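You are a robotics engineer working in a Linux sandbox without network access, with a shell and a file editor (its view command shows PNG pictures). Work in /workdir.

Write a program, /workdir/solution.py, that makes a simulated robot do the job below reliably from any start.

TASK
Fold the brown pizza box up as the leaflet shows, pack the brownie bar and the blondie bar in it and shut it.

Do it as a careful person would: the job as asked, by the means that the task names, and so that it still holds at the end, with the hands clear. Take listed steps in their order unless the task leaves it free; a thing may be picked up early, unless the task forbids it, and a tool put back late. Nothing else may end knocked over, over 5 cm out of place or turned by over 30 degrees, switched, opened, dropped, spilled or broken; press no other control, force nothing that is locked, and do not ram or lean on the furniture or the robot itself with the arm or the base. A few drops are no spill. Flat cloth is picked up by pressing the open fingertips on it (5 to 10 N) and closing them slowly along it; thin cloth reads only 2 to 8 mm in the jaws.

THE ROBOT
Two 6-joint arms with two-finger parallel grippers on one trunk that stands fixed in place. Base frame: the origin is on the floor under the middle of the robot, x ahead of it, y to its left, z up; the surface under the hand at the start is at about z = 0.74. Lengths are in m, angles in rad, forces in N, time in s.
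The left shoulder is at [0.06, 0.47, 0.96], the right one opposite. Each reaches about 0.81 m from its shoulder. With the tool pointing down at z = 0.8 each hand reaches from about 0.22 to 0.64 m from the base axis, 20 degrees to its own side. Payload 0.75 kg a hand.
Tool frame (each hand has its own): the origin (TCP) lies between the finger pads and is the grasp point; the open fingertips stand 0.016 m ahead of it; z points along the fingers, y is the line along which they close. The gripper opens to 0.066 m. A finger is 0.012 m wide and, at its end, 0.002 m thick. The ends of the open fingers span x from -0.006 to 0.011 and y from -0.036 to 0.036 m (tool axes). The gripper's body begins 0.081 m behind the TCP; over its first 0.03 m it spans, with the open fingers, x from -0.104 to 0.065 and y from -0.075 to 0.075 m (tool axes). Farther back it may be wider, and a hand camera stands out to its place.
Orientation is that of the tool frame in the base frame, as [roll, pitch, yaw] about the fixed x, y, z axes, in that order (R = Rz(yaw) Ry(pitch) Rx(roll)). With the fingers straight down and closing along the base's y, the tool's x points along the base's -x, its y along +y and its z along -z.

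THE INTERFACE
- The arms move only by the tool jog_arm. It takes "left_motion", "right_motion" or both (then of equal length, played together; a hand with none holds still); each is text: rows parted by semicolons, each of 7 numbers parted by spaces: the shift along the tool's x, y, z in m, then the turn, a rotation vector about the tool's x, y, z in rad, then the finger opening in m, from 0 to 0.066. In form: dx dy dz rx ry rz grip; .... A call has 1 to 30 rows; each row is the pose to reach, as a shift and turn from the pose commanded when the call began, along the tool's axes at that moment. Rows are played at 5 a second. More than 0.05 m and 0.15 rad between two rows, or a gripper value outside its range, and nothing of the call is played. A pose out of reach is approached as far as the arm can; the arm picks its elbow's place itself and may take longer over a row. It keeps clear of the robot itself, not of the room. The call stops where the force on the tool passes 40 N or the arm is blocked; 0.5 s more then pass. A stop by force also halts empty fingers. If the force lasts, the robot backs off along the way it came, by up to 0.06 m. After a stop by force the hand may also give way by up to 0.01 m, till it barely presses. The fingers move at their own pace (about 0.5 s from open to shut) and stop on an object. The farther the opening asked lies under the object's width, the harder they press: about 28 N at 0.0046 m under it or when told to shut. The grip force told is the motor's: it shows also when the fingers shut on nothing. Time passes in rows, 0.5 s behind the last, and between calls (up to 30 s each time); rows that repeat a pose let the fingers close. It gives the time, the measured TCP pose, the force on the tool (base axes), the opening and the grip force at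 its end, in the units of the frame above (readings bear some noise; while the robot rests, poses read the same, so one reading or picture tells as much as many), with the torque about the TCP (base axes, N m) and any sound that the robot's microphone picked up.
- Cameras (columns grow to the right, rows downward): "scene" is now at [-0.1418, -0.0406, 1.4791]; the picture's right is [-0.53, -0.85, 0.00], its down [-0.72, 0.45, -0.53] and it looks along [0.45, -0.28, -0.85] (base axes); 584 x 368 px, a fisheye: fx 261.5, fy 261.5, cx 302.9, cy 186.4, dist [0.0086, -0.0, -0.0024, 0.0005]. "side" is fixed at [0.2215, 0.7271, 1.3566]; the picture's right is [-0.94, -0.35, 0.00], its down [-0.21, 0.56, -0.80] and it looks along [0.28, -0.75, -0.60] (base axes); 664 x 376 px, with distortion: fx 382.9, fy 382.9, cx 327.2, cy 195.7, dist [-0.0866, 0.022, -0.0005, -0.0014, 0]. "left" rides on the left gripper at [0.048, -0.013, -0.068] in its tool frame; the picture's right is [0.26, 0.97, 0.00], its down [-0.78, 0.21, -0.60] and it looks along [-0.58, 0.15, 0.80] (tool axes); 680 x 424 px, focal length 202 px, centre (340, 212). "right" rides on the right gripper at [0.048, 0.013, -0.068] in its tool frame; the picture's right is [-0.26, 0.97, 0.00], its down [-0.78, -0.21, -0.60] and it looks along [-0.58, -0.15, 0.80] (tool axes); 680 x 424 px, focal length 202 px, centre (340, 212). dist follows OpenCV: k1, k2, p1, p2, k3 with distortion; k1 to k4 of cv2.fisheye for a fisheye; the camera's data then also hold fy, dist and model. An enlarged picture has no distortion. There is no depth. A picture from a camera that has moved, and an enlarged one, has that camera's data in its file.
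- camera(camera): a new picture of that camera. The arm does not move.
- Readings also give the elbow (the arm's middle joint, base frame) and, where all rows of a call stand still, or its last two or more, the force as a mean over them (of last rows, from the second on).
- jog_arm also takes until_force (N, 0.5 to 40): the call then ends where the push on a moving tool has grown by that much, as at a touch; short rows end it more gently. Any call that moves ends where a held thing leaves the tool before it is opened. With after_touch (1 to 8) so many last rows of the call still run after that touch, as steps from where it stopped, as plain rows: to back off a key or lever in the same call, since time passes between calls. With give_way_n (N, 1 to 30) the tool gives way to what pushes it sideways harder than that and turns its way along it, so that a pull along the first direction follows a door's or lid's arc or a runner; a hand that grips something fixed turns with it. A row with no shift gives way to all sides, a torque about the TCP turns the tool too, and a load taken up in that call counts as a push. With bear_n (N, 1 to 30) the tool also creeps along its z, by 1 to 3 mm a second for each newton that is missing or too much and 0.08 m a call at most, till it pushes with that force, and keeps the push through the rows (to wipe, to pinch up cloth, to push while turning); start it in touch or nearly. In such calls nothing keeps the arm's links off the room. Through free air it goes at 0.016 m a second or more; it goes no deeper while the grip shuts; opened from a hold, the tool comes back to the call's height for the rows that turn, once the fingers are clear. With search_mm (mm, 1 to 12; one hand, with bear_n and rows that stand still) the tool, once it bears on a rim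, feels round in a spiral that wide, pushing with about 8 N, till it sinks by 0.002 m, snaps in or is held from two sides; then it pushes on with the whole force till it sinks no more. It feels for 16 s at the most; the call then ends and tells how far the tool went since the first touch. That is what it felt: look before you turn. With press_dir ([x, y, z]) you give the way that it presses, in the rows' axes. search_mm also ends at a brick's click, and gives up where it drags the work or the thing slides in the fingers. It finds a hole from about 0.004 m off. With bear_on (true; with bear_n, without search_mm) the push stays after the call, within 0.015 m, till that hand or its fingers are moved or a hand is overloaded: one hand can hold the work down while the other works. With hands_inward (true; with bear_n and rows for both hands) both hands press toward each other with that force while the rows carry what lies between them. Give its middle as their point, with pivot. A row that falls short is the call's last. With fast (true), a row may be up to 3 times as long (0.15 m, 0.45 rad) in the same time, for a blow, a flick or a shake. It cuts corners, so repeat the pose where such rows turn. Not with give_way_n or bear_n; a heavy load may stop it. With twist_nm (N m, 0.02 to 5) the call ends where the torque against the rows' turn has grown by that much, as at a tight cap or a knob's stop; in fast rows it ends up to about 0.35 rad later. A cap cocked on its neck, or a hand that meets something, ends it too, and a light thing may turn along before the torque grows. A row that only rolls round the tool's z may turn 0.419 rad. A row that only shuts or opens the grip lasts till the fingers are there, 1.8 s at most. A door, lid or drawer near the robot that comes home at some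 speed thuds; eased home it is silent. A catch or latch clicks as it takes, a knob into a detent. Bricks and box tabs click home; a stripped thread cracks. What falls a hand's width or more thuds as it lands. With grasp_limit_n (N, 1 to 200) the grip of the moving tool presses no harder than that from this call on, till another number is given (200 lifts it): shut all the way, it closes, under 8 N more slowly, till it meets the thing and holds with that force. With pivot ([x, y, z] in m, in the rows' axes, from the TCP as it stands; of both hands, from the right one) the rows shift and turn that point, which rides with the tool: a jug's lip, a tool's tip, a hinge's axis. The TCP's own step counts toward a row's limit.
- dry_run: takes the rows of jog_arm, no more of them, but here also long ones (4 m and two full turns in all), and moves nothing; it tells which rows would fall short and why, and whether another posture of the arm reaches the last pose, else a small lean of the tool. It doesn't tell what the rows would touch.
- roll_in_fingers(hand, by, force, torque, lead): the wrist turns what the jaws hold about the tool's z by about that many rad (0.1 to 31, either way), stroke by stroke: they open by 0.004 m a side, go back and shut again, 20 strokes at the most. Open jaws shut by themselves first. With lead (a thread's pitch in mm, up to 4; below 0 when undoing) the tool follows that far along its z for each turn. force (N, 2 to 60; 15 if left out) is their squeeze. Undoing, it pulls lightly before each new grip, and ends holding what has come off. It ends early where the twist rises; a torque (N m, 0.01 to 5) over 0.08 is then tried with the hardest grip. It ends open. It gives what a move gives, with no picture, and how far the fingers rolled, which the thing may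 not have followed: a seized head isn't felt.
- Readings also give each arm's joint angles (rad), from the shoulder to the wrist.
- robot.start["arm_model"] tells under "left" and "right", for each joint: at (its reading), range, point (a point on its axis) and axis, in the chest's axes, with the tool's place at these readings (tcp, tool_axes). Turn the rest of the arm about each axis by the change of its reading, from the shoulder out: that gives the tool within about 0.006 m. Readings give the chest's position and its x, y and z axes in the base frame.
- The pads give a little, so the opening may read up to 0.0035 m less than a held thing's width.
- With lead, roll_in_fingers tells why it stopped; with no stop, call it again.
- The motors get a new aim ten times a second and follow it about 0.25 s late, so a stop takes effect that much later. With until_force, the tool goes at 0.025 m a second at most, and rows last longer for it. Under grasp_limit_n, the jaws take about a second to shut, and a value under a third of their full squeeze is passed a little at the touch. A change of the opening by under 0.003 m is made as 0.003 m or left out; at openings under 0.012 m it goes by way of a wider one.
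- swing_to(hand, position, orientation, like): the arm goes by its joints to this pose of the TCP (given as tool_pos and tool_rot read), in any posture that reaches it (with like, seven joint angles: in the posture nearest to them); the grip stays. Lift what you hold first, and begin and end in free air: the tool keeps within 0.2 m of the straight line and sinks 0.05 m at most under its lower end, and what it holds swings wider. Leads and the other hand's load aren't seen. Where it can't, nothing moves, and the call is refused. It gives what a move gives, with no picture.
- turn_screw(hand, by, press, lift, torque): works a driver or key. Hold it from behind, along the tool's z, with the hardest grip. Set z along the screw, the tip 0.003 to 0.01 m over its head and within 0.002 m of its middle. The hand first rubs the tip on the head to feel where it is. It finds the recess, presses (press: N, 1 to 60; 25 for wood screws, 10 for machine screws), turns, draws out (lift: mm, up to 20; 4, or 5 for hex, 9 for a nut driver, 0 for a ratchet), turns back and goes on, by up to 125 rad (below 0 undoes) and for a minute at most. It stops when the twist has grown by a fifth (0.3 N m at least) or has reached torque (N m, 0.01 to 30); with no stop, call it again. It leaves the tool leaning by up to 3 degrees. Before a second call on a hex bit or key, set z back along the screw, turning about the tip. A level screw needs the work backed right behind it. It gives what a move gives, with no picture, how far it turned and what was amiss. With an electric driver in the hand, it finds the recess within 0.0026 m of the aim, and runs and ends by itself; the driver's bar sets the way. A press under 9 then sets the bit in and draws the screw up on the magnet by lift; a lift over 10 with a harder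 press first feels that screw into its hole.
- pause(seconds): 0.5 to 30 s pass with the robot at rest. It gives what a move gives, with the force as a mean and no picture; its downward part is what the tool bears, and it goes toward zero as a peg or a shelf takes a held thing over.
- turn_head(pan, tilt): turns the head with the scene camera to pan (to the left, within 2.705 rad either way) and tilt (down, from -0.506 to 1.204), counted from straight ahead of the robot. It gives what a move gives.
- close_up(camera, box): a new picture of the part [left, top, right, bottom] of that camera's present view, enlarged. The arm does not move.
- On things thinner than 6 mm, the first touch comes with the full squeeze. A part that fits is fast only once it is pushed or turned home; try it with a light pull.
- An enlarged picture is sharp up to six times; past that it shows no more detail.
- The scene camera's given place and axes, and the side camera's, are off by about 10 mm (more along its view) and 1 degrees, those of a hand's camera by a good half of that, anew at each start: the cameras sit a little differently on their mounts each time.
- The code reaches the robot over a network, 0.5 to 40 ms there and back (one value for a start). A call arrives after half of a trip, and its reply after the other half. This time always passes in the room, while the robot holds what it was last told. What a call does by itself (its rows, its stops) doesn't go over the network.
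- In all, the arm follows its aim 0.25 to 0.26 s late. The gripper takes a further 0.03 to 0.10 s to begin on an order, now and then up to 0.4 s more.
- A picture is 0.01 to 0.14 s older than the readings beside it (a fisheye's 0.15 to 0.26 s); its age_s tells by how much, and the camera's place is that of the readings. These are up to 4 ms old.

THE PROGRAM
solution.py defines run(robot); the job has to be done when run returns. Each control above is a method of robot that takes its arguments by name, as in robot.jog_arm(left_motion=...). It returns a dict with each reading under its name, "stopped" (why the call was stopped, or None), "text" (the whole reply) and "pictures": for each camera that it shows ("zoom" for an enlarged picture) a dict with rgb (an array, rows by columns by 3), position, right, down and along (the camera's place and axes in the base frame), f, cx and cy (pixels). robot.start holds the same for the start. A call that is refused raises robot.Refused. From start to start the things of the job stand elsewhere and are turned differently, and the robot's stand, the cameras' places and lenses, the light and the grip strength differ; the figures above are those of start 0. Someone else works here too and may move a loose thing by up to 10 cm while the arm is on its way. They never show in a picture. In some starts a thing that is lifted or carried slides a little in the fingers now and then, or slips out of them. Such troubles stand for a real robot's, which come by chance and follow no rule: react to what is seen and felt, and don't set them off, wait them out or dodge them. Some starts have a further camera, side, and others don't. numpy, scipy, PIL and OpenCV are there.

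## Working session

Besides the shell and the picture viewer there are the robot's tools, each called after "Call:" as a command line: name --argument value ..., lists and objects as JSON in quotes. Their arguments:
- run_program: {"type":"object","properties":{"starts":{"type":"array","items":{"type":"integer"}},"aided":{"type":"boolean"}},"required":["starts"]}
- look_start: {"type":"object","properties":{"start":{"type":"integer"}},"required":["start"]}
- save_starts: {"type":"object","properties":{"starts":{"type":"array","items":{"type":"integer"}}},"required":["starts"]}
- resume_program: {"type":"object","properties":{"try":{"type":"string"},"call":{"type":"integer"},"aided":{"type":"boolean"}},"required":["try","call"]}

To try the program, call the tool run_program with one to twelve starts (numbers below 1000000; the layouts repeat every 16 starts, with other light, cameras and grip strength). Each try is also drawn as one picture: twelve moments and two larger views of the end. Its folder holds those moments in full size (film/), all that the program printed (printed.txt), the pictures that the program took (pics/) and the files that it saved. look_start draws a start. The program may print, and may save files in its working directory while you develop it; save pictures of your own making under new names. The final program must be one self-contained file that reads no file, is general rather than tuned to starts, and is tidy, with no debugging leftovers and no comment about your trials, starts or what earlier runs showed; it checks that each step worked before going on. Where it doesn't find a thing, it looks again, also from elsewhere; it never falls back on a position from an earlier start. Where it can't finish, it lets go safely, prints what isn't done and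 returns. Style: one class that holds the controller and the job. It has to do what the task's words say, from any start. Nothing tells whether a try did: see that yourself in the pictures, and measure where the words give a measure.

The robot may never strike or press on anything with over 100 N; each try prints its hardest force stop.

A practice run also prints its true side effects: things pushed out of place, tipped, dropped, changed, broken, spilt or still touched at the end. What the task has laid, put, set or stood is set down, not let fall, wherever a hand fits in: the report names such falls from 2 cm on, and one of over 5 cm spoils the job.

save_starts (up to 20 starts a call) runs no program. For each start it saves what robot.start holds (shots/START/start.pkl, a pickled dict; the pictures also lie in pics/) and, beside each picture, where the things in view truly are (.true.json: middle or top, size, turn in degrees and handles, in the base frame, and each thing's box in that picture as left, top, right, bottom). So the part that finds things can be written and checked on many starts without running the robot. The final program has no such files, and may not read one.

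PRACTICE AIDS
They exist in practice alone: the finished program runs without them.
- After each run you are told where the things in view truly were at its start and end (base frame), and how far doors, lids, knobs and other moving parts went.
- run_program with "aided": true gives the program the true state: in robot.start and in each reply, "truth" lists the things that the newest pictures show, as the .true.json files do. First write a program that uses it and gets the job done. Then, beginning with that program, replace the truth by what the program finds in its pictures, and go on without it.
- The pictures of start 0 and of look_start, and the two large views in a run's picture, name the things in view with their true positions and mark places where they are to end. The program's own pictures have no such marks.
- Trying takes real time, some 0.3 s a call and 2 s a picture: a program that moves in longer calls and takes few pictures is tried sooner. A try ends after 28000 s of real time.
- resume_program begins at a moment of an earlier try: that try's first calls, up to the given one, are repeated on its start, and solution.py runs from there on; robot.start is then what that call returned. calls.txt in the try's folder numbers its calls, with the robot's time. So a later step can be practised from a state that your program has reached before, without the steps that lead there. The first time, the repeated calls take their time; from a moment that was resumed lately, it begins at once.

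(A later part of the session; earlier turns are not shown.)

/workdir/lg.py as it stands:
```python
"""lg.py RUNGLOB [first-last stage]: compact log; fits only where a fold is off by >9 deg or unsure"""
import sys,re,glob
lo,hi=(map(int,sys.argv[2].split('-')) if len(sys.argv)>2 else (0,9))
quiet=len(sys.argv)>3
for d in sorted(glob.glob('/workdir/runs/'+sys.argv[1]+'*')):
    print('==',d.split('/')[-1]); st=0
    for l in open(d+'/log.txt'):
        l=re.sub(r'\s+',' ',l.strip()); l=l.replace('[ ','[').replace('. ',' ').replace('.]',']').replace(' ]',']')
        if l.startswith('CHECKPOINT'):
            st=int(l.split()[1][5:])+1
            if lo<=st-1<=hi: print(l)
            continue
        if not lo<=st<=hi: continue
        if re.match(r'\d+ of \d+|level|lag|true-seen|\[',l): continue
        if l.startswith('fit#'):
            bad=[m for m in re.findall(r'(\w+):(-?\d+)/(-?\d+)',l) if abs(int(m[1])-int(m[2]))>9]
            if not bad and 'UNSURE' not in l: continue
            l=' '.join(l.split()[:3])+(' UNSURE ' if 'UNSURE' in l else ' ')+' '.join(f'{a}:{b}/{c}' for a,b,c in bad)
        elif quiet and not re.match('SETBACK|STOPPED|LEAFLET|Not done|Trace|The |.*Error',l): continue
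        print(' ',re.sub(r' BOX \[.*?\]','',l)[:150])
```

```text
truly, at the start (base frame, m): brown pizza box middle [0.38, 0.007, 0.741], turned 20.0 degrees; brownie bar middle [0.341, -0.297, 0.75], turned 18.0 degrees; brown pizza box inside top [0.379, 0.008, 0.742], turned 20.0 degrees; blondie bar middle [0.564, -0.325, 0.75], turned -41.0 degrees; brown pizza box back wall middle [0.339, 0.12, 0.741], turned to -0.0 degrees (shut 90.0, open 0.0); brown pizza box left side middle [0.269, -0.033, 0.741], turned to 0.0 degrees (shut 90.0, open 0.0); brown pizza box left back ear middle [0.229, 0.08, 0.741], turned to 0.0 degrees (shut 90.0, open 0.0); brown pizza box right side middle [0.49, 0.046, 0.741], turned to 0.0 degrees (shut 90.0, open 0.0); brown pizza box front wall middle [0.42, -0.107, 0.741], turned to -0.0 degrees (shut 90.0, open 0.0); brown pizza box right back ear middle [0.449, 0.159, 0.741], turned to 0.0 degrees (shut 90.0, open 0.0); brown pizza box wall top middle [0.43, -0.134, 0.741], turned to -0.0 degrees (shut 90.0, open 0.0); brown pizza box left front ear middle [0.311, -0.147, 0.741], turned to -0.0 degrees (shut 90.0, open 0.0); brown pizza box right front ear middle [0.53, -0.068, 0.741], turned to -0.0 degrees (shut 90.0, open 0.0); brown pizza box lid middle [0.3, 0.23, 0.741], turned to 0.0 degrees (shut 90.0, open 0.0); brown pizza box inner wall middle [0.439, -0.16, 0.741], turned to -0.0 degrees (shut 90.0, open 0.0); brown pizza box left lid wing middle [0.196, 0.198, 0.741], turned to 0.0 degrees (shut 90.0, open 0.0)
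truly, at the end (base frame, m): brown pizza box middle [0.409, -0.04, 0.741], turned 9.0 degrees; brownie bar middle [0.408, 0.002, 0.752], turned 8.0 degrees; brown pizza box inside top [0.409, -0.039, 0.742], turned 9.0 degrees; blondie bar middle [0.416, -0.071, 0.752], turned 8.0 degrees; brown pizza box wall top middle [0.423, -0.132, 0.793], turned to 86.5 degrees (shut 90.0, open 0.0); brown pizza box left front ear middle [0.362, -0.141, 0.767], turned to 89.6 degrees (shut 90.0, open 0.0); brown pizza box front wall middle [0.423, -0.134, 0.767], turned to 89.5 degrees (shut 90.0, open 0.0); brown pizza box inner wall middle [0.423, -0.129, 0.768], turned to 92.7 degrees (shut 90.0, open 0.0); brown pizza box lid flap middle [0.422, -0.127, 0.768], turned to 89.6 degrees (shut 90.0, open 0.0); brown pizza box right front ear middle [0.484, -0.122, 0.767], turned to 89.6 degrees (shut 90.0, open 0.0); brown pizza box left lid wing middle [0.323, -0.054, 0.771], turned to 90.7 degrees (shut 90.0, open 0.0); brown pizza box left side middle [0.319, -0.054, 0.767], turned to 89.6 degrees (shut 90.0, open 0.0); brown pizza box lid middle [0.409, -0.037, 0.792], turned to 90.7 degrees (shut 90.0, open 0.0); brown pizza box back wall middle [0.395, 0.053, 0.767], turned to 90.3 degrees (shut 90.0, open 0.0); brown pizza box left back ear middle [0.332, 0.041, 0.767], turned to 89.8 degrees (shut 90.0, open 0.0); brown pizza box right back ear middle [0.458, 0.06, 0.767], turned to 89.8 degrees (shut 90.0, open 0.0)
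truly, parts that move: brown pizza box back wall turns from 90 (shut) to 0 (open) degrees: -0 at the start, -0.5 to 90.5 on the way, 90.3 at the end; brown pizza box left side turns from 90 (shut) to 0 (open) degrees: 0 at the start, 0 to 143.3 on the way, 89.6 at the end; brown pizza box left back ear turns from 90 (shut) to 0 (open) degrees: 0 at the start, -11 to 149 on the way, 89.8 at the end; brown pizza box right side turns from 90 (shut) to 0 (open) degrees: 0 at the start, 0 to 143.7 on the way, 89.2 at the end; brown pizza box front wall turns from 90 (shut) to 0 (open) degrees: -0 at the start, -0.1 to 92.2 on the way, 89.5 at the end; brown pizza box right back ear turns from 90 (shut) to 0 (open) degrees: 0 at the start, -12.2 to 151.1 on the way, 89.8 at the end; brown pizza box wall top turns from 90 (shut) to 0 (open) degrees: -0 at the start, -0 to 92.3 on the way, 86.5 at the end; brown pizza box left front ear turns from 90 (shut) to 0 (open) degrees: -0 at the start, -11 to 134.5 on the way, 89.6 at the end
0 setbacks

start 77: the program ran to its end; ended at 810 s after 380 calls; force stops 0; side effects: none; picture: runs/066_start77/film.png
truly, at the start (base frame, m): brown pizza box middle [0.4, 0.031, 0.741], turned -12.0 degrees; brownie bar middle [0.351, -0.344, 0.75], turned -17.0 degrees; brown pizza box inside top [0.401, 0.032, 0.742], turned -12.0 degrees; blondie bar middle [0.551, -0.327, 0.75], turned -21.0 degrees; brown pizza box left side middle [0.286, 0.056, 0.741], turned to 0.0 degrees (shut 90.0, open 0.0); brown pizza box left front ear middle [0.261, -0.063, 0.741], turned to -0.0 degrees (shut 90.0, open 0.0); brown pizza box front wall middle [0.375, -0.087, 0.741], turned to -0.0 degrees (shut 90.0,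 open 0.0); brown pizza box left back ear middle [0.312, 0.173, 0.741], turned to 0.0 degrees (shut 90.0, open 0.0); brown pizza box wall top middle [0.369, -0.115, 0.741], turned to -0.0 degrees (shut 90.0, open 0.0); brown pizza box back wall middle [0.426, 0.149, 0.741], turned to -0.0 degrees (shut 90.0, open 0.0); brown pizza box inner wall middle [0.363, -0.142, 0.741], turned to -0.0 degrees (shut 90.0, open 0.0); brown pizza box right side middle [0.515, 0.006, 0.741], turned to 0.0 degrees (shut 90.0, open 0.0); brown pizza box right front ear middle [0.489, -0.112, 0.741], turned to -0.0 degrees (shut 90.0, open 0.0); brown pizza box right back ear middle [0.54, 0.123, 0.741], turned to 0.0 degrees (shut 90.0, open 0.0); brown pizza box left lid wing middle [0.346, 0.29, 0.741], turned to 0.0 degrees (shut 90.0, open 0.0); brown pizza box lid middle [0.451, 0.263, 0.741], turned to 0.0 degrees (shut 90.0, open 0.0)
truly, at the end (base frame, m): brown pizza box middle [0.415, -0.041, 0.741], turned 9.0 degrees; brownie bar middle [0.413, 0.001, 0.752], turned 9.0 degrees; brown pizza box inside top [0.415, -0.039, 0.742], turned 9.0 degrees; blondie bar middle [0.423, -0.072, 0.752], turned 9.0 degrees; brown pizza box left front ear middle [0.369, -0.142, 0.767], turned to 89.6 degrees (shut 90.0, open 0.0); brown pizza box wall top middle [0.43, -0.132, 0.793], turned to 88.3 degrees (shut 90.0, open 0.0); brown pizza box front wall middle [0.43, -0.134, 0.767], turned to 89.5 degrees (shut 90.0, open 0.0); brown pizza box lid flap middle [0.429, -0.126, 0.77], turned to 87.4 degrees (shut 90.0, open 0.0); brown pizza box inner wall middle [0.429, -0.129, 0.768], turned to 90.9 degrees (shut 90.0, open 0.0); brown pizza box right front ear middle [0.491,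 -0.122, 0.767], turned to 89.6 degrees (shut 90.0, open 0.0); brown pizza box left lid wing middle [0.329, -0.053, 0.772], turned to 91.2 degrees (shut 90.0, open 0.0); brown pizza box left side middle [0.325, -0.055, 0.767], turned to 89.4 degrees (shut 90.0, open 0.0); brown pizza box back wall middle [0.4, 0.054, 0.767], turned to 87.7 degrees (shut 90.0, open 0.0); brown pizza box lid middle [0.414, -0.035, 0.793], turned to 92.5 degrees (shut 90.0, open 0.0); brown pizza box left back ear middle [0.338, 0.041, 0.767], turned to 89.5 degrees (shut 90.0, open 0.0); brown pizza box right back ear middle [0.463, 0.061, 0.767], turned to 89.5 degrees (shut 90.0, open 0.0)
truly, parts that move: brown pizza box left side turns from 90 (shut) to 0 (open) degrees: 0 at the start, 0 to 142.6 on the way, 89.4 at the end; brown pizza box left front ear turns from 90 (shut) to 0 (open) degrees: -0 at the start, -10 to 134.9 on the way, 89.6 at the end; brown pizza box front wall turns from 90 (shut) to 0 (open) degrees: -0 at the start, -0.1 to 90.5 on the way, 89.5 at the end; brown pizza box left back ear turns from 90 (shut) to 0 (open) degrees: 0 at the start, -10 to 149.3 on the way, 89.5 at the end; brown pizza box wall top turns from 90 (shut) to 0 (open) degrees: -0 at the start, -0 to 92.1 on the way, 88.3 at the end; brown pizza box back wall turns from 90 (shut) to 0 (open) degrees: -0 at the start, -0.7 to 90.5 on the way, 87.7 at the end; brown pizza box inner wall turns from 90 (shut) to 0 (open) degrees: -0 at the start, -0 to 125.8 on the way, 90.9 at the end; brown pizza box right side turns from 90 (shut) to 0 (open) degrees: 0 at the start, 0 to 143.7 on the way, 89.5 at the end
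0 setbacks

start 78: the program ran to its end; ended at 1174 s after 682 calls; force stops 0; side effects: bake brownie broken; picture: runs/066_start78/film.png
truly, at the start (base frame, m): brown pizza box middle [0.31, 0.174, 0.741], turned 39.0 degrees; brownie bar middle [0.471, -0.06, 0.75], turned 56.0 degrees; brown pizza box inside top [0.31, 0.175, 0.742], turned 39.0 degrees; blondie bar middle [0.6, 0.16, 0.75], turned 66.0 degrees; brown pizza box right back ear middle [0.325, 0.341, 0.741], turned to 0.0 degrees (shut 90.0, open 0.0); brown pizza box right side middle [0.401, 0.248, 0.741], turned to 0.0 degrees (shut 90.0, open 0.0); leaflet middle [0.569, 0.463, 0.873], turned -43.0 degrees; brown pizza box left front ear middle [0.297, 0.006, 0.741], turned to -0.0 degrees (shut 90.0, open 0.0); brown pizza box right lid wing middle [0.241, 0.429, 0.741], turned to 0.0 degrees (shut 90.0, open 0.0); brown pizza box back wall middle [0.234, 0.267, 0.741], turned to -0.0 degrees (shut 90.0, open 0.0); brown pizza box inner wall middle [0.423, 0.037, 0.741], turned to -0.0 degrees (shut 90.0, open 0.0); brown pizza box wall top middle [0.405, 0.058, 0.741], turned to -0.0 degrees (shut 90.0, open 0.0); brown pizza box front wall middle [0.387, 0.08, 0.741], turned to -0.0 degrees (shut 90.0, open 0.0); brown pizza box lid middle [0.16, 0.358, 0.741], turned to 0.0 degrees (shut 90.0, open 0.0); brown pizza box left side middle [0.22, 0.1, 0.741], turned to 0.0 degrees (shut 90.0, open 0.0); brown pizza box right front ear middle [0.478, 0.154, 0.741], turned to -0.0 degrees (shut 90.0, open 0.0)
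truly, at the end (base frame, m): brown pizza box middle [0.405, -0.041, 0.741], turned 10.0 degrees; brownie bar middle [0.598, -0.217, 0.75], turned 42.0 degrees; brown pizza box inside top [0.405, -0.04, 0.742], turned 10.0 degrees; blondie bar middle [0.6, 0.16, 0.75], turned 66.0 degrees; brown pizza box lid flap middle [0.351, 0.263, 0.858], turned to 64.3 degrees (shut 90.0, open 0.0); brown pizza box left lid wing middle [0.281, 0.16, 0.821], turned to 91.2 degrees (shut 90.0, open 0.0); brown pizza box lid middle [0.366, 0.18, 0.8], turned to -2.5 degrees (shut 90.0, open 0.0); brown pizza box right lid wing middle [0.452, 0.191, 0.821], turned to 91.0 degrees (shut 90.0, open 0.0); brown pizza box left front ear middle [0.36, -0.143, 0.767], turned to 89.6 degrees (shut 90.0, open 0.0); brown pizza box wall top middle [0.421, -0.133, 0.793], turned to 87.1 degrees (shut 90.0, open 0.0); leaflet middle [0.569, 0.463, 0.873], turned -43.0 degrees; brown pizza box front wall middle [0.422, -0.135, 0.767], turned to 89.5 degrees (shut 90.0, open 0.0); brown pizza box inner wall middle [0.421, -0.13, 0.768], turned to 92.1 degrees (shut 90.0, open 0.0); brown pizza box right front ear middle [0.482, -0.122, 0.767], turned to 89.6 degrees (shut 90.0, open 0.0); brown pizza box back wall middle [0.384, 0.075, 0.752], turned to 25.9 degrees (shut 90.0, open 0.0); brown pizza box left side middle [0.315, -0.057, 0.767], turned to 89.2 degrees (shut 90.0, open 0.0)
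truly, parts that move: brown pizza box right back ear turns from 90 (shut) to 0 (open) degrees: 0 at the start, -18.9 to 152.3 on the way, 88 at the end; brown pizza box right side turns from 90 (shut) to 0 (open) degrees: 0 at the start, 0 to 146.1 on the way, 89.6 at the end; brown pizza box left front ear turns from 90 (shut) to 0 (open) degrees: -0 at the start, -9 to 134.6 on the way, 89.6 at the end; brown pizza box right lid wing turns from 90 (shut) to 0 (open) degrees: 0 at the start, 0 to 152.5 on the way, 91 at the end; brown pizza box back wall turns from 90 (shut) to 0 (open) degrees: -0 at the start, -1.2 to 90.4 on the way, 25.9 at the end; brown pizza box inner wall turns from 90 (shut) to 0 (open) degrees: -0 at the start, -0 to 126.2 on the way, 92.1 at the end; brown pizza box wall top turns from 90 (shut) to 0 (open) degrees: -0 at the start, -0.8 to 89.8 on the way, 87.1 at the end; brown pizza box front wall turns from 90 (shut) to 0 (open) degrees: -0 at the start, -0.2 to 90.5 on the way, 89.5 at the end
6 setbacks Not done (the brownie bar is nowhere to be seen): packing the bars, shutting the lid

start 79: the program ran to its end; ended at 838 s after 406 calls; force stops 0; side effects: none; picture: runs/066_start79/film.png
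truly, at the start (base frame, m): brown pizza box middle [0.461, 0.014, 0.741], turned 12.0 degrees; brownie bar middle [0.366, -0.29, 0.75], turned 5.0 degrees; brown pizza box inside top [0.46, 0.015, 0.742], turned 12.0 degrees; blondie bar middle [0.652, -0.264, 0.75], turned 9.0 degrees; brown pizza box left back ear middle [0.321, 0.106, 0.741], turned to 0.0 degrees (shut 90.0, open 0.0); brown pizza box left side middle [0.346, -0.011, 0.741], turned to 0.0 degrees (shut 90.0, open 0.0); brown pizza box inner wall middle [0.498, -0.159, 0.741], turned to -0.0 degrees (shut 90.0, open 0.0); brown pizza box wall top middle [0.492, -0.132, 0.741], turned to -0.0 degrees (shut 90.0, open 0.0); brown pizza box left lid wing middle [0.303, 0.227, 0.741], turned to 0.0 degrees (shut 90.0, open 0.0); brown pizza box back wall middle [0.435, 0.132, 0.741], turned to -0.0 degrees (shut 90.0, open 0.0); brown pizza box left front ear middle [0.372, -0.13, 0.741], turned to -0.0 degrees (shut 90.0, open 0.0); brown pizza box front wall middle [0.486, -0.104, 0.741], turned to -0.0 degrees (shut 90.0, open 0.0); brown pizza box lid middle [0.41, 0.246, 0.741], turned to 0.0 degrees (shut 90.0, open 0.0); brown pizza box right front ear middle [0.6, -0.08, 0.741], turned to -0.0 degrees (shut 90.0, open 0.0); brown pizza box right back ear middle [0.549, 0.156, 0.741], turned to 0.0 degrees (shut 90.0, open 0.0); brown pizza box right side middle [0.575, 0.039, 0.741], turned to 0.0 degrees (shut 90.0, open 0.0)
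truly, at the end (base frame, m): brown pizza box middle [0.417, -0.046, 0.741], turned 10.0 degrees; brownie bar middle [0.415, -0.006, 0.752], turned 10.0 degrees; brown pizza box inside top [0.417, -0.045, 0.742], turned 10.0 degrees; blondie bar middle [0.426, -0.075, 0.752], turned 10.0 degrees; brown pizza box left front ear middle [0.372, -0.148, 0.767], turned to 89.6 degrees (shut 90.0, open 0.0); brown pizza box wall top middle [0.433, -0.138, 0.793], turned to 87.1 degrees (shut 90.0, open 0.0); brown pizza box front wall middle [0.434, -0.14, 0.767], turned to 89.5 degrees (shut 90.0, open 0.0); brown pizza box inner wall middle [0.433, -0.135, 0.768], turned to 92.1 degrees (shut 90.0, open 0.0); brown pizza box lid flap middle [0.432, -0.131, 0.767], turned to 86.3 degrees (shut 90.0, open 0.0); brown pizza box right front ear middle [0.494, -0.127, 0.767], turned to 89.6 degrees (shut 90.0, open 0.0); brown pizza box left side middle [0.327, -0.062, 0.767], turned to 89.5 degrees (shut 90.0, open 0.0); brown pizza box left lid wing middle [0.331, -0.059, 0.77], turned to 91.1 degrees (shut 90.0, open 0.0); brown pizza box lid middle [0.416, -0.041, 0.791], turned to 93.6 degrees (shut 90.0, open 0.0); brown pizza box back wall middle [0.401, 0.048, 0.767], turned to 87.8 degrees (shut 90.0, open 0.0); brown pizza box left back ear middle [0.339, 0.034, 0.767], turned to 89.5 degrees (shut 90.0, open 0.0); brown pizza box right back ear middle [0.464, 0.056, 0.767], turned to 89.5 degrees (shut 90.0, open 0.0)
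truly, parts that move: brown pizza box left back ear turns from 90 (shut) to 0 (open) degrees: 0 at the start, -13.4 to 149 on the way, 89.5 at the end; brown pizza box left side turns from 90 (shut) to 0 (open) degrees: 0 at the start, 0 to 144.5 on the way, 89.5 at the end; brown pizza box inner wall turns from 90 (shut) to 0 (open) degrees: -0 at the start, -0.1 to 125.6 on the way, 92.1 at the end; brown pizza box wall top turns from 90 (shut) to 0 (open) degrees: -0 at the start, -0 to 90.9 on the way, 87.1 at the end; brown pizza box left lid wing turns from 90 (shut) to 0 (open) degrees: 0 at the start, 0 to 152.7 on the way, 91.1 at the end; brown pizza box back wall turns from 90 (shut) to 0 (open) degrees: -0 at the start, -1.7 to 90.5 on the way, 87.8 at the end; brown pizza box left front ear turns from 90 (shut) to 0 (open) degrees: -0 at the start, -13.4 to 134.6 on the way, 89.6 at the end; brown pizza box front wall turns from 90 (shut) to 0 (open) degrees: -0 at the start, -0.2 to 92 on the way, 89.5 at the end
0 setbacks
```

```bash
cd /workdir && ls && wc -l job.py && python3 lg.py 066_start65 1-4 | cut -c1-160 | awk '!s[$0]++' | head -120
```

```text
__pycache__
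bat.py
bat2.py
build.py
col.py
dev.py
e.py
ed.py
edit1.py
edit2.py
edit3.py
ev.py
evs.py
final.py
final_v1.py
fing.py
flat0.py
fv.py
geo.py
job.py
job_v1.py
job_v2.py
job_v3.py
job_v4.py
job_v5.py
kin0.py
lg.py
lib0.py
lib1.py
mk.sh
mock.py
mont.py
pics
raw.py
rl.py
runs
sab.py
shf.py
shots
show.py
solution.py
srch.py
start0
t1.py
t10.py
t11.py
t12.py
t13.py
t14.py
t15.py
t16.py
t17.py
t18.py
t19.py
t2.py
t20.py
t21.py
t22.py
t23.py
t24.py
t25.py
t26.py
t3.py
t4.py
t5.py
t6.py
t7.py
t8.py
t9.py
tile.py
tmp
top.py
vis.py
1671 job.py
== 066_start65
  hold 27 [1 2 30] [73.3 61 8.6]
  caught err [0.4 -3.7 1.4]
  lift err [-2.2 -3.3 -5.8] NS=19
  scoop err [-3.6 2.3 2.6] NS=66
  hold 27 [2 4 28] [-73.7 51.4 5.2] NS=30
  HIGH 78 catch/pry right [1 -1 34] [0 0 -27]
  caught err [-0.1 -2.1 5.4]
  lift err [-0.9 0.2 0] FS=28
  scoop err [6.1 0.3 4.4] FS=64
  HIGH 81 pry/pry_side right [2 2 34] [0 0 -27]
  hold 25 [-2 -3 29] [-18.6 -66.8 6.5] FS=28
  125 err [6.6 2.2 5] FS=113
  peak err [0.5 -0.7 0.4] FS=143 FFE=-11 FBE=-11
  hold 25 [0 -2 27] [41.6 82.3 7.2] FS=83 FFE=-1 FBE=-1
  125 err [-5.7 0.8 2] NS=118
  peak err [1.7 0.4 -1] NS=145 NFE=-17 NBE=-17
CHECKPOINT stage1 call 110 t 192.8 cpu 11
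  peak err [0.3 4.5 0.6] NS=86 NFE=135 NBE=-4
  peak err [4.8 -7.7 2.8] FS=88 FFE=136 NFE=78
CHECKPOINT stage2 call 129 t 240.2 cpu 13
  fit#132 pry 579/642 inner:11/-0
  caught err [-0.6 -0.7 4.4]
  HIGH 135 pry/raise_front left [-4 9 32] [0 -7 -25]
  lift err [0.7 1.7 0.3] top=13 inner=14
  HIGH 136 pry/raise_front left [-3 5 34] [0 -2 -25]
  scoop err [0.7 -0.1 0.9] front=4 inner=55
  HIGH 137 pry/raise_front left [-1 2 34] [0 0 -25]
  fit#139 pry 580/670 inner:3/25
  HIGH 141 catch/pry left [-1 1 33] [0 0 -25]
  caught err [-0.5 5.7 4.6] inner=27
  HIGH 142 pry/raise_front left [-4 8 32] [0 -8 -25]
  lift err [-18.5 39.8 -1.1] front=14 top=11 inner=51 back=3 FS=75 FFE=117 TILT 3
  scoop err [-0.2 2.4 -0.4] front=11 back=1 FFE=90 NS=85 TILT 1
  front up [-1.6 -92.7 74.3] front=83 top=5 inner=34 FFE=88 NS=80 NFE=88
  roll 41 err [-0.9 13.9 14.1] front=92 top=16 inner=65 FS=79 FFE=107 NFE=107
  back front=51 top=5 inner=34 FFE=80 NFE=80
  roll 33 err [-2.5 11 5.1] front=88 top=12 inner=111 FS=86 FFE=89 NS=86 NFE=89
  pinch 4.9 [55.6 -91.9 27.4] front=90 top=54 inner=126 FS=88 NS=88
  TEXT ['left hand out of reach, approached as far as the arm can: row 1 (row 1: the arm would meet the other arm; short by 0.007 m and 0.017 rad)']
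  SOUND 164 heard: click, click
  pressed 6.3 [-54.7 -87.9 56] top=91 inner=89 back=-1 TILT 1
  TEXT ['left hand out of reach, approached as far as the arm can: row 4 (row 4: the arm would meet the other arm; short by 0.004 m and 0.0 rad)']
  TEXT ['left hand out of reach, approached as far as the arm can: row 1 (row 1: the arm would meet the other arm; short by 0.015 m and 0.105 rad)', 'ri
  TEXT ["left hand out of reach, approached as far as the arm can: row 6 (row 6: the arm would meet the robot's body; short by 0.005 m and 0.017 rad)"]
  TEXT ['left hand out of reach, approached as far as the arm can: row 7 (row 7: the arm would meet the other arm; short by 0.008 m and 0.017 rad)']
  TEXT ['right hand out of reach, approached as far as the arm can: row 1 (row 1: the arm would meet the other arm; short by 0.029 m and 0.087 rad)']
CHECKPOINT stage3 call 175 t 343.8 cpu 21
  TEXT ['left hand out of reach, approached as far as the arm can: row 3 (row 3: the arm is stretched; short by 0.008 m and 0.052 rad)']
  TEXT ['left hand out of reach, approached as far as the arm can: row 3 (row 3: joint 2 at its end (1 is at the shoulder); short by 0.005 m and 0.087 r
  TEXT ['left hand out of reach, approached as far as the arm can: row 22 (row 22: joint 6 at its end (1 is at the shoulder); short by 0.011 m and 0.105
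  TEXT ['left hand out of reach, approached as far as the arm can: row 2 (row 2: joint 6 at its end (1 is at the shoulder); short by 0.008 m and 0.087 r
  peak err [-32.2 8.8 23.9]
  fit#188 pinch_fold 414/435 NBE:86/-4
  fit#196 hover 606/674 NBE:85/-4
  peak err [6.1 3.3 3] top=89 inner=92 FBE=151
  fit#202 pinch_fold 543/590 NBE:85/-4
CHECKPOINT stage4 call 203 t 409.0 cpu 22
```

```bash
cd /workdir && sed -n 1,480p job.py
```

```text
"""Folds a flat pizza box, packs two bars into it and shuts it.

Lengths are in mm and fold angles in degrees. The box's frame has its origin under the middle of
the floor panel, u across the blank (away from the robot), v toward the lid and z up.
"""
import itertools
import re
from types import SimpleNamespace

import cv2
import numpy as np
from scipy.ndimage import gaussian_filter1d, map_coordinates
from scipy.optimize import least_squares
from scipy.spatial import cKDTree
from scipy.spatial.transform import Rotation

U, V, Z = np.eye(3)
NONE = np.zeros(3)
TABLE = 740.0

# The arms: joint ranges, and how the soft joints sag, stick and yield.
JOINT_LOW = np.array([-3.05, -1.81, 0.33, -3.05, -1.83, -3.05])
JOINT_HIGH = np.array([3.05, 1.22, 3.1, 3.05, 2.2, 3.05])
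JOINT_SAG = np.array([0, 17, 11, 0, 2, 0]) * 1e-3
JOINT_STICK = np.array([6, 14, 8, 5, 5, 6]) * 1e-3
JOINT_STIFFNESS = np.array([75.0, 250, 240, 70, 90, 30])
FLANGE = np.array([[0.0, 0, 1], [0, 1, 0], [-1, 0, 0]])
OPEN = 66.0
TIP = np.array([1.5, 0, 16])
UPRIGHT = np.array([0, 0, 0, 0, 1.5, 0])
HAND = np.array([(x, y * side, z) for x, y, z in ((66, 28, -64), (66, 28, -100), (35, 75, -81), (-104, 22, -81)) for side in (-1, 1)])
PLATE = (180, 833)

# The blank: panel -> (parent, outline). The outline's first and last corners lie on its hinge.
CARD = 1.8
PANELS = {
    'floor': (None, [(-91, -94.6), (91, -94.6), (91, 94.6), (-91, 94.6)]),
    'front': ('floor', [(-91, -94.6), (-91, -146.6), (91, -146.6), (91, -94.6)]),
    'top': ('front', [(-88.5, -146.6), (-88.5, -151.3), (88.5, -151.3), (88.5, -146.6)]),
    'inner': ('top', [(-88.5, -151.3), (-85.5, -202.3), (-67, -202.3), (-66, -204.5), (-33, -204.5),
                      (-32, -202.3), (32, -202.3), (33, -204.5), (66, -204.5), (67, -202.3),
                      (85.5, -202.3), (88.5, -151.3)]),
    'back': ('floor', [(91, 94.6), (91, 146.7), (-91, 146.7), (-91, 94.6)]),
    'lid': ('back', [(87.6, 146.7), (87.6, 329.3), (-87.6, 329.3), (-87.6, 146.7)]),
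    'flap': ('lid', [(83.5, 329.3), (71.5, 374.3), (-71.5, 374.3), (-83.5, 329.3)]),
    'far side': ('floor', [(91, -92.1), (143, -92.1), (143, 92.1), (91, 92.1)]),
    'far front ear': ('far side', [(93, -92.1), (93, -152.5), (131.5, -152.5), (141.5, -133), (141.5, -92.1)]),
    'far back ear': ('far side', [(141.5, 92.1), (141.5, 130), (131.5, 149), (93, 149), (93, 92.1)]),
    'far wing': ('lid', [(87.6, 151.5), (96, 153), (106, 159.5), (114, 168), (122, 181), (132.5, 201),
                         (132.5, 307.3), (87.6, 325)]),
}
PANELS.update({name.replace('far', 'near'): (parent.replace('far', 'near'), [(-u, v) for u, v in outline[::-1]])
               for name, (parent, outline) in PANELS.items() if 'far' in name})
NUMBERS = {name: number for number, name in enumerate(PANELS)}
SLOTS = [np.array([(31.5 * k, -89), (68.5 * k, -92.5)]) for k in (-1, 1)]
SIDES = {'near': -1, 'far': 1}

# Where both arms reach the walls, and the lid, best: x, y and turn.
WALL_WORK = np.array([402.0, 8, 4])
LID_WORK = np.array([415.0, -35, 10])
GAZES = ((0.05, 0.95), (-0.35, 0.95), (0.35, 0.95))
# The way of the finger that swings the lid over: its distance from the hinge, the back wall's and the lid's angle.
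# A lid whose crease is already bent is pushed at the hinge, or its wings would strike the back ears.
FRESH_SWING = ((168, 40, 10), (168, 50, 12), (165, 60, 16), (160, 70, 22), (100, 76, 24), (52, 83, 26), (54, 90, 30),
               (56, 91, 36), (60, 91, 45), (64, 91, 51), (68, 91, 57), (72, 90, 64))
BENT_SWING = ((168, 33, 41), (165, 43, 43), (160, 52, 44), (90, 56, 44), (4, 60, 43), (2, 75, 42), (2, 91, 42),
              (20, 91, 45), (30, 91, 51), (45, 91, 57), (60, 90, 64))

# The way of the two fingertips that roll the inner wall over: v and z of the one on it and of the one behind the front wall.
ROLL = ((-187, 66, -225, 26), (-148, 76, -182, 38), (-127, 86, -158, 48), (-105, 89, -134, 52), (-85, 88, -114, 48),
        (-73, 83, -108, 44), (-64, 73, -108, 44), (-60, 62, -110, 43), (-60, 53, -112, 42), (-75, 51, -115, 42),
        (-80, 40, -112, 38), (-82, 27, -106, 27), (-85, 17, -100, 17))
# How the front wall and the lid may have come to rest.
FRONT_STATES = [dict(zip(('front', 'top', 'inner'), angles)) for angles in (
    (90, 88, 92), (85, 35, 92), (50, 28, 70), (50, 6, 42), (45, 3, 22), (22, 3, 26), (0, 6, 34), (0, 3, 18), (0, 0, 0))]
LOCKED = {**FRONT_STATES[0], **{name: 89.5 for name in PANELS if re.search('front ear|side', name)}}
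LID_STATES = [dict(zip(('back', 'lid'), angles)) for angles in (
    (88, 92), (88, 85), (88, 77), (85, 62), (65, 48), (48, 42), (35, 40), (20, 38), (45, 20), (30, 8), (15, 0), (0, 0))]

AJAR_STATES = [dict(zip(('back', 'lid', 'flap'), angles)) for angles in (
    (0, 0, 0), (0, 2, 12), (0, 5, 25), (0, 7, 40), (0, 15, 10), (15, 7, 3), (28, 7, 3), (42, 7, 3))]

BAR = np.array([121.0, 51, 20])
BARS = ('brownie', 'blondie')


class Setback(Exception):
    """A move was stopped, or a step did not work."""


def sin(degrees):
    return np.sin(np.radians(degrees))


def cos(degrees):
    return np.cos(np.radians(degrees))


def unit(vector):
    return vector / np.linalg.norm(vector, axis=-1, keepdims=True)


def dot(first, second):
    return np.sum(first * second, -1)


def spin(vector):
    """The rotation matrix of a rotation vector."""
    return cv2.Rodrigues(np.asarray(vector, float))[0]


def turn(axis, degrees):
    return spin(axis * np.radians(degrees))


def spin_of(matrix):
    return Rotation.from_matrix(matrix).as_rotvec()


def tool_axes(fingers, closing):
    """The tool's axes with the fingers along one direction, closing as nearly as may be along another."""
    z = unit(np.asarray(fingers, float))
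    y = unit(closing - z * (z @ closing))
    return np.column_stack([np.cross(y, z), y, z])


def forward(joints, sign):
    """The TCP, the tool's axes and the TCP's Jacobian (m per rad) of the arm on that side."""
    point, axes, hinges = np.array([60, 470.0 * sign, 960]), np.eye(3), []
    links = ((-sign * Z, NONE), (V, (60, 0, 300)), (V, (300, 0, 0)), (-sign * U, NONE), (V, NONE),
             (-sign * U, (199.7, 0, 0)))
    for angle, (axis, link) in zip(joints - [0, 0, np.pi / 2, 0, 0, 0], links):
        hinges.append((axes @ axis, point))
        axes = axes @ spin(axis * angle)
        point = point + axes @ link
    directions, places = np.array(hinges).transpose(1, 0, 2)
    return point, axes @ FLANGE, np.cross(directions, point - places).T / 1000


def inverse(point, axes, sign, near):
    """The joint angles, nearest to the given ones, that put the tool there."""
    wrist = point - axes[:, 2] * 199.7 - [60, 470 * sign, 960]
    upper, kink = np.hypot(60, 300), np.arctan2(60, 300)
    reach = np.clip(np.linalg.norm(wrist), 50, upper + 299.99)
    waist = -sign * np.arctan2(wrist[1], wrist[0])
    shoulder = np.arccos(unit(wrist)[2]) - np.arccos((upper ** 2 + reach ** 2 - 9e4) / (2 * upper * reach)) - kink
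    elbow = np.pi - np.arccos((upper ** 2 + 9e4 - reach ** 2) / (600 * upper)) + kink
    rest = (spin(-sign * waist * Z) @ spin((shoulder + elbow - np.pi / 2) * V)).T @ axes @ FLANGE.T
    postures = [np.array([waist, shoulder, elbow, -sign * np.arctan2(k * rest[1, 0], -k * rest[2, 0]),
                          k * np.arccos(np.clip(rest[0, 0], -1, 1)), -sign * np.arctan2(k * rest[0, 1], k * rest[0, 2])])
                for k in (1, -1)]
    return min(postures, key=lambda joints: abs(joints - near).sum())


def project(view, points):
    """Pixel places of points given in the base frame; NaN behind the camera."""
    x, y, z = np.moveaxis((points - view.place) @ view.axes, -1, 0)
    z = np.where(z > 5, z, np.nan)
    x, y = x / z, y / z
    if view.fisheye is not None:
        radius = np.hypot(x, y) + 1e-9
        angle = np.arctan(radius)
        scale = angle * np.polyval([*view.fisheye[::-1], 1], angle ** 2) / radius
        x, y = x * scale, y * scale
    return np.stack([x, y], -1) * view.focal + view.centre


def moved(view, shift, rotation):
    """A view with its camera shifted and turned."""
    return SimpleNamespace(**{**vars(view), 'place': view.place + shift, 'axes': rotation @ view.axes})


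def is_robot(red, blue):
    """Whether pixels are as dark or as grey as the robot."""
    return (red < 0.25) | (red < 0.55) & (red < 1.15 * blue)


def sample(image, pixels):
    """A picture's values at rows of pixel places; 0 outside it."""
    places = np.float32(np.clip(np.nan_to_num(pixels, nan=-9.0), -9, 9999) - 0.5).reshape(len(pixels), -1, 2)
    return cv2.remap(np.float32(image), places, None, cv2.INTER_LINEAR).reshape(pixels.shape[:-1] + image.shape[2:])


def hinge_of(name):
    """A point on a panel's hinge and the hinge's direction, in the flat blank."""
    first, last = (np.array([*PANELS[name][1][k], CARD / 2]) for k in (0, -1))
    return first, unit(first - last)


def carried_by(name):
    """The numbers of a panel and of all that hang on it."""
    children = [child for child, (parent, _) in PANELS.items() if parent == name]
    return [NUMBERS[name], *itertools.chain(*map(carried_by, children))]


def panel_poses(box, angles):
    """The rotations and the shifts that carry the panels from the flat blank to the base frame."""
    poses = {'floor': (turn(Z, box[2]), np.array([box[0], box[1], TABLE]))}
    for name, (parent, _) in PANELS.items():
        if parent:
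            point, direction = hinge_of(name)
            fold = turn(direction, angles.get(name, 0))
            axes, shift = poses[parent]
            poses[name] = axes @ fold, axes @ (point - fold @ point) + shift
    return [np.array(part) for part in zip(*poses.values())]


def edge_points(poses):
    """Where the points along the blank's edges are in the base frame."""
    axes, shifts = (part[EDGES.panel] for part in poses)
    return np.einsum('nij,nj->ni', axes, EDGES.place) + shifts


def sweep(name, first, last):
    """States in which a fold stands at angles all over a range."""
    return [{name: angle} for angle in np.linspace(first, last, 2 + int(abs(last - first)) // 16)]


def blank_map():
    """The number of the panel at each place of the flat blank, at half a mm a cell; 0 beside it."""
    cells = np.zeros((1600, 800), np.uint8)
    for number, (_, outline) in enumerate(PANELS.values(), 1):
        cv2.fillPoly(cells, [np.int32((np.array(outline) + (200, 400)) * 32 - 8)], number, shift=4)
    return cells


def blank_edges():
    """Points along the blank's cuts and creases: panel number, place, direction and whether a crease."""
    rows = []
    for number, (name, (parent, outline)) in enumerate(PANELS.items()):
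        hinges = [np.array([line[0], line[-1]]) for owner, line in PANELS.values() if owner == name] + SLOTS
        corners = np.array(outline, float)
        for k, (first, last) in enumerate(zip(corners, np.roll(corners, -1, 0))):
            count = int(np.linalg.norm(last - first) / 5)
            for part in (np.arange(count) + 1) / (count + 1):
                place = first + (last - first) * part
                if not any((place > hinge.min(0) - 3).all() and (place < hinge.max(0) + 3).all() for hinge in hinges):
                    rows.append((number, *place, CARD / 2, *unit(last - first), 0, parent and k == len(corners) - 1))
    rows = np.array(rows, float)
    return SimpleNamespace(panel=rows[:, 0].astype(int), place=rows[:, 1:4], along=rows[:, 4:7], crease=rows[:, 7] > 0)


BLANK, EDGES = blank_map(), blank_edges()
PARENTS = np.array([NUMBERS[parent or name] for name, (parent, _) in PANELS.items()])


def blank_panel(places):
    """The panel's number (from 1) at places of the flat blank."""
    cells = np.clip(np.nan_to_num((places[..., :2] + (200, 400)) * 2), 0, (799, 1599)).astype(int)
    return BLANK[cells[..., 1], cells[..., 0]]


def first_panel(poses, eye, points):
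    """Which panel the rays from the eye through points meet first (-1: none), and how far behind them."""
    rays, lengths = unit(points - eye), np.linalg.norm(points - eye, axis=-1)
    panel, depth = np.full(len(points), -1), np.full(len(points), np.inf)
    for number, (axes, shift) in enumerate(zip(*poses)):
        start, ways = (eye - shift) @ axes, rays @ axes
        far = (CARD / 2 - start[2]) / np.where(abs(ways[:, 2]) > 1e-6, ways[:, 2], 1e-6)
        hit = (far > 0) & (far < depth) & (blank_panel(start + ways * far[:, None]) == number + 1)
        panel[hit], depth[hit] = number, far[hit]
    return panel, depth - lengths


def peaks(scores, offsets, floor):
    """For each row of scores, where its best lies and whether that is a clear inner peak."""
    best = scores.argmax(1)
    return offsets[best], (scores.max(1) > floor) & (best > 0) & (best < len(offsets) - 1)


def across(pixels, ahead, seen):
    """The distances of seen places from the lines through pixels and the pixels ahead of them."""
    way, gap = unit(ahead - pixels), seen - pixels
    return np.nan_to_num(gap[:, 0] * way[:, 1] - gap[:, 1] * way[:, 0])


class PizzaBoxPacker:
    """Drives both arms through the whole job."""

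    def __init__(self, robot):
        self.robot = robot
        self.reading = robot.start
        self.box = WALL_WORK
        self.angles = {name: 0.0 for name in PANELS if name != 'floor'}
        self.locked = False
        self.clicks = 0
        self.carrier = None
        self.packed = {}
        self.tints = {'left': [], 'right': [], 'scene': []}
        self.scene_error = NONE, np.eye(3)
        self.overview = None
        self.left, self.right = self.arms = [self.new_arm('left', 1), self.new_arm('right', -1)]

    # ------------------------------------------------------------------ arms

    def new_arm(self, name, sign):
        arm = SimpleNamespace(name=name, sign=sign, offsets=np.zeros(6), mount=np.zeros(6), grip=OPEN)
        self.restart(arm)
        return arm

    def restart(self, arm):
        """Drops an arm's queued rows and plans on from where it stands."""
        arm.aim, arm.rows, arm.force, arm.way = self.joints(arm), [], NONE, np.zeros(6)
        arm.sent = arm.aim - JOINT_SAG

    def other(self, arm):
        return self.left if arm is self.right else self.right

    def call(self, control, **arguments):
        reply = getattr(self.robot, control)(**arguments)
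        if 'left_tool_pos' in reply:
            self.reading = reply
        self.clicks += reply['text'].count('click')
        return reply

    def joints(self, arm):
        """The joint angles as read, refined by the finer reading of the tool's pose."""
        axes = Rotation.from_euler('xyz', self.reading[arm.name + '_tool_rot']).as_matrix()
        coarse = np.delete(self.reading[arm.name + '_joint angles'], 2)
        return inverse(1000 * np.array(self.reading[arm.name + '_tool_pos']), axes, arm.sign, coarse)

    def opening(self, arm):
        return 1000 * self.reading[arm.name + '_grip_width']

    def box_frame(self, box=None):
        x, y, yaw = self.box if box is None else box
        return np.array([x, y, TABLE]), turn(Z, yaw)

    def pose(self, arm, tip=NONE, joints=None):
        """Where a point of the tool is, and the tool's axes, in the box's frame."""
        point, axes, _ = forward((self.joints(arm) if joints is None else joints) + arm.offsets, arm.sign)
        origin, frame = self.box_frame()
        return (point + axes @ tip - origin) @ frame, frame.T @ axes

    def solve(self, arm, point, axes, near=None):
        """The joint angles for a pose of the TCP. At the end of its reach the tool leans a little."""
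        def misses(joints):
            place, turned, _ = forward(joints + arm.offsets, arm.sign)
            return np.append(place - point + (turned - axes) @ TIP, 30 * spin_of(axes.T @ turned))

        origin, frame = self.box_frame()
        point, axes = origin + frame @ point, frame @ axes
        joints = inverse(point, axes, arm.sign, (arm.aim if near is None else near) + arm.offsets) - arm.offsets
        if (joints < JOINT_LOW).any() or (joints > JOINT_HIGH).any():
            joints = least_squares(misses, np.clip(joints, JOINT_LOW + 0.01, JOINT_HIGH - 0.01),
                                   bounds=(JOINT_LOW, JOINT_HIGH), ftol=1e-4).x
            self.note_lean(arm, misses(joints))
            if np.linalg.norm(misses(joints)) > 9:
                raise Setback('a pose is out of reach')
        return joints

    def queue(self, arm, joints, grip, force):
        """Adds a row whose command makes up for the joints' sag and friction and adds a push."""
        arm.way = np.clip(arm.way + (joints - arm.aim) / 0.002, -1, 1)
        arm.aim, arm.grip, arm.force = joints, grip, force
        torque = forward(joints, arm.sign)[2].T @ self.box_frame()[1] @ force
        last = arm.rows[-1][0] if arm.rows else arm.sent
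        command = joints - JOINT_SAG + JOINT_STICK * arm.way + torque / JOINT_STIFFNESS
        (start, start_axes, _), (end, end_axes, _) = forward(last, arm.sign), forward(command, arm.sign)
        rows = 1 + int(max(np.linalg.norm(end - start) / 44, np.linalg.norm(spin_of(start_axes.T @ end_axes)) / 0.146))
        arm.rows += [(row, grip) for row in np.linspace(last, command, rows + 1)[1:]]

    def line(self, arm, point=None, axes=None, tip=TIP, grip=None, force=NONE, step=20.0, rows=1):
        """Queues a straight move of a point of the tool; what is left out stays as it is."""
        start, start_axes = self.pose(arm, tip, arm.aim)
        start_grip, start_force = arm.grip, arm.force
        shift = NONE if point is None else point - start
        twist = NONE if axes is None else spin_of(start_axes.T @ axes)
        widen = 0 if grip is None else grip - start_grip
        rows = int(np.ceil(max(rows, np.linalg.norm(shift) / step, np.linalg.norm(twist) / 0.12,
                               np.linalg.norm(force - start_force) / 4)))
        for part in np.arange(1, rows + 1) / rows:
            now = start_axes @ spin(twist * part)
            self.queue(arm, self.solve(arm, start + shift * part - now @ tip, now), start_grip + widen * part,
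                       start_force + (force - start_force) * part)

    def swing(self, arm, point, axes, tip=TIP, grip=None):
        """Queues a move by the joints through free air."""
        start = arm.aim
        goal = self.solve(arm, point - axes @ tip, axes, near=UPRIGHT)
        places = [forward(start + (goal - start) * part, arm.sign) for part in np.linspace(0, 1, 6)]
        effort = max(max(np.linalg.norm(b[0] - a[0]) / 28, np.linalg.norm(spin_of(a[1].T @ b[1])) / 0.115)
                     for a, b in zip(places, places[1:]))
        rows = int(5 * effort) + 1
        for part in np.arange(1, rows + 1) / rows:
            self.queue(arm, start + (goal - start) * part, arm.grip if grip is None else grip, NONE)

    def motion(self, arm, count):
        """So many of an arm's queued rows as text for jog_arm."""
        start, start_axes, _ = forward(arm.sent, arm.sign)
        texts = []
        for joints, grip in (arm.rows + arm.rows[-1:] * count)[:count]:
            point, axes, _ = forward(joints, arm.sign)
            row = (*(point - start) @ start_axes / 1000, *spin_of(start_axes.T @ axes), np.clip(grip, 0, OPEN) / 1000)
            texts.append(' '.join(f'{value:.6f}' for value in row))
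        return '; '.join(texts)

    def play(self, **options):
        """Plays the queued rows of both arms together. They go on where the jaws merely lost something."""
        while moving := [arm for arm in self.arms if arm.rows]:
            count = min(30, max(len(arm.rows) for arm in moving))
            motions = {arm.name + '_motion': self.motion(arm, count) for arm in moving}
            stop = self.call('jog_arm', **motions, **options)['stopped']
            if not stop:
                for arm in moving:
                    arm.sent, arm.rows = arm.rows[:count][-1][0], arm.rows[count:]
            elif 'held thing' in stop and (row := re.search(r'row (\d+)', stop)):
                for arm in self.arms:
                    rows = arm.rows[int(row[1]) - 1:] or arm.rows[-1:] or [(arm.sent, arm.grip)]
                    arm.sent = self.joints(arm) - JOINT_SAG
                    arm.rows = [((arm.sent + rows[0][0]) / 2, rows[0][1]), *rows]
            else:
                for arm in self.arms:
                    self.restart(arm)
                raise Setback(stop)

    def settle(self, *arms, tries=2):
        """Plays the rows, which end in free air, and corrects what the arms fell short by."""
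        goals = [arm.aim for arm in arms]
        pending = list(zip(arms, goals))
        for _ in range(tries):
            for arm, goal in pending:
                self.queue(arm, goal, arm.grip, NONE)
            self.play()
            for arm, _ in pending:
                reached = self.joints(arm)
                arm.sent, arm.aim = arm.sent + reached - arm.aim, reached
            pending = [(arm, goal) for arm, goal in pending
                       if np.linalg.norm(self.pose(arm, TIP)[0] - self.pose(arm, TIP, goal)[0]) > 1.5]
            if not pending:
                break

    def facing(self, arm, fingers, closing):
        """Tool axes with the jaws along that line and the camera on the shoulder's side."""
        axes = tool_axes(fingers, closing)
        return axes if axes[:, 0] @ self.homeward(arm) > 0 else axes @ turn(Z, 180)

    def homeward(self, arm):
        """The level direction from the box to an arm's shoulder, in the box's frame."""
        origin, frame = self.box_frame()
        return unit((np.array([60, 470 * arm.sign, TABLE]) - origin) @ frame)

    def within_reach(self, arm, point, axes):
        """A place for the fingertips, drawn toward the shoulder as far as it takes to keep the elbow bent."""
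        origin, frame = self.box_frame()
        for step in range(0, 200, 5):
            place = point + step * self.homeward(arm)
            if inverse(origin + frame @ (place - axes @ TIP), frame @ axes, arm.sign, UPRIGHT)[2] > 0.48:
                break
        return place

    def rise(self, arm, height):
        point, axes = self.pose(arm, TIP, arm.aim)
        for level in np.linspace(point[2], height, 1 + max(0, int(np.ceil((height - point[2]) / 40))))[1:]:
            above = np.array([*point[:2], level])
            self.line(arm, self.within_reach(arm, above, axes) if level > 70 else above)

    def skyline(self, first, last, angles):
        """How high the box, so folded, stands near the way between two points."""
        points = edge_points(panel_poses(NONE, angles))
        gaps = np.linalg.norm(points[:, None, :2] - np.linspace(first, last, 12)[:, :2], axis=2).min(1)
        return np.max(points[gaps < 70, 2], initial=TABLE) - TABLE

    def travel(self, arm, point, axes, tip=TIP, grip=None, height=90):
        """Queues a move up, over the box and down to a pose."""
        if height >= 90:
            height = max(height, self.skyline(self.pose(arm, TIP, arm.aim)[0], point, self.angles) + 35)
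        self.rise(arm, height)
        above = point + Z * max(0, height - point[2]) + axes @ (TIP - tip)
        self.swing(arm, self.within_reach(arm, above, axes), axes, grip=grip)
        self.line(arm, point, axes, tip)

    def park(self, *arms):
        origin, frame = self.box_frame()
        for arm in arms:
            point = (np.array([320, 330 * arm.sign, TABLE + 260]) - origin) @ frame
            self.travel(arm, point, frame.T @ tool_axes(-Z, V), grip=OPEN, height=130)
        self.play()

    def stand_by(self, arm):
```

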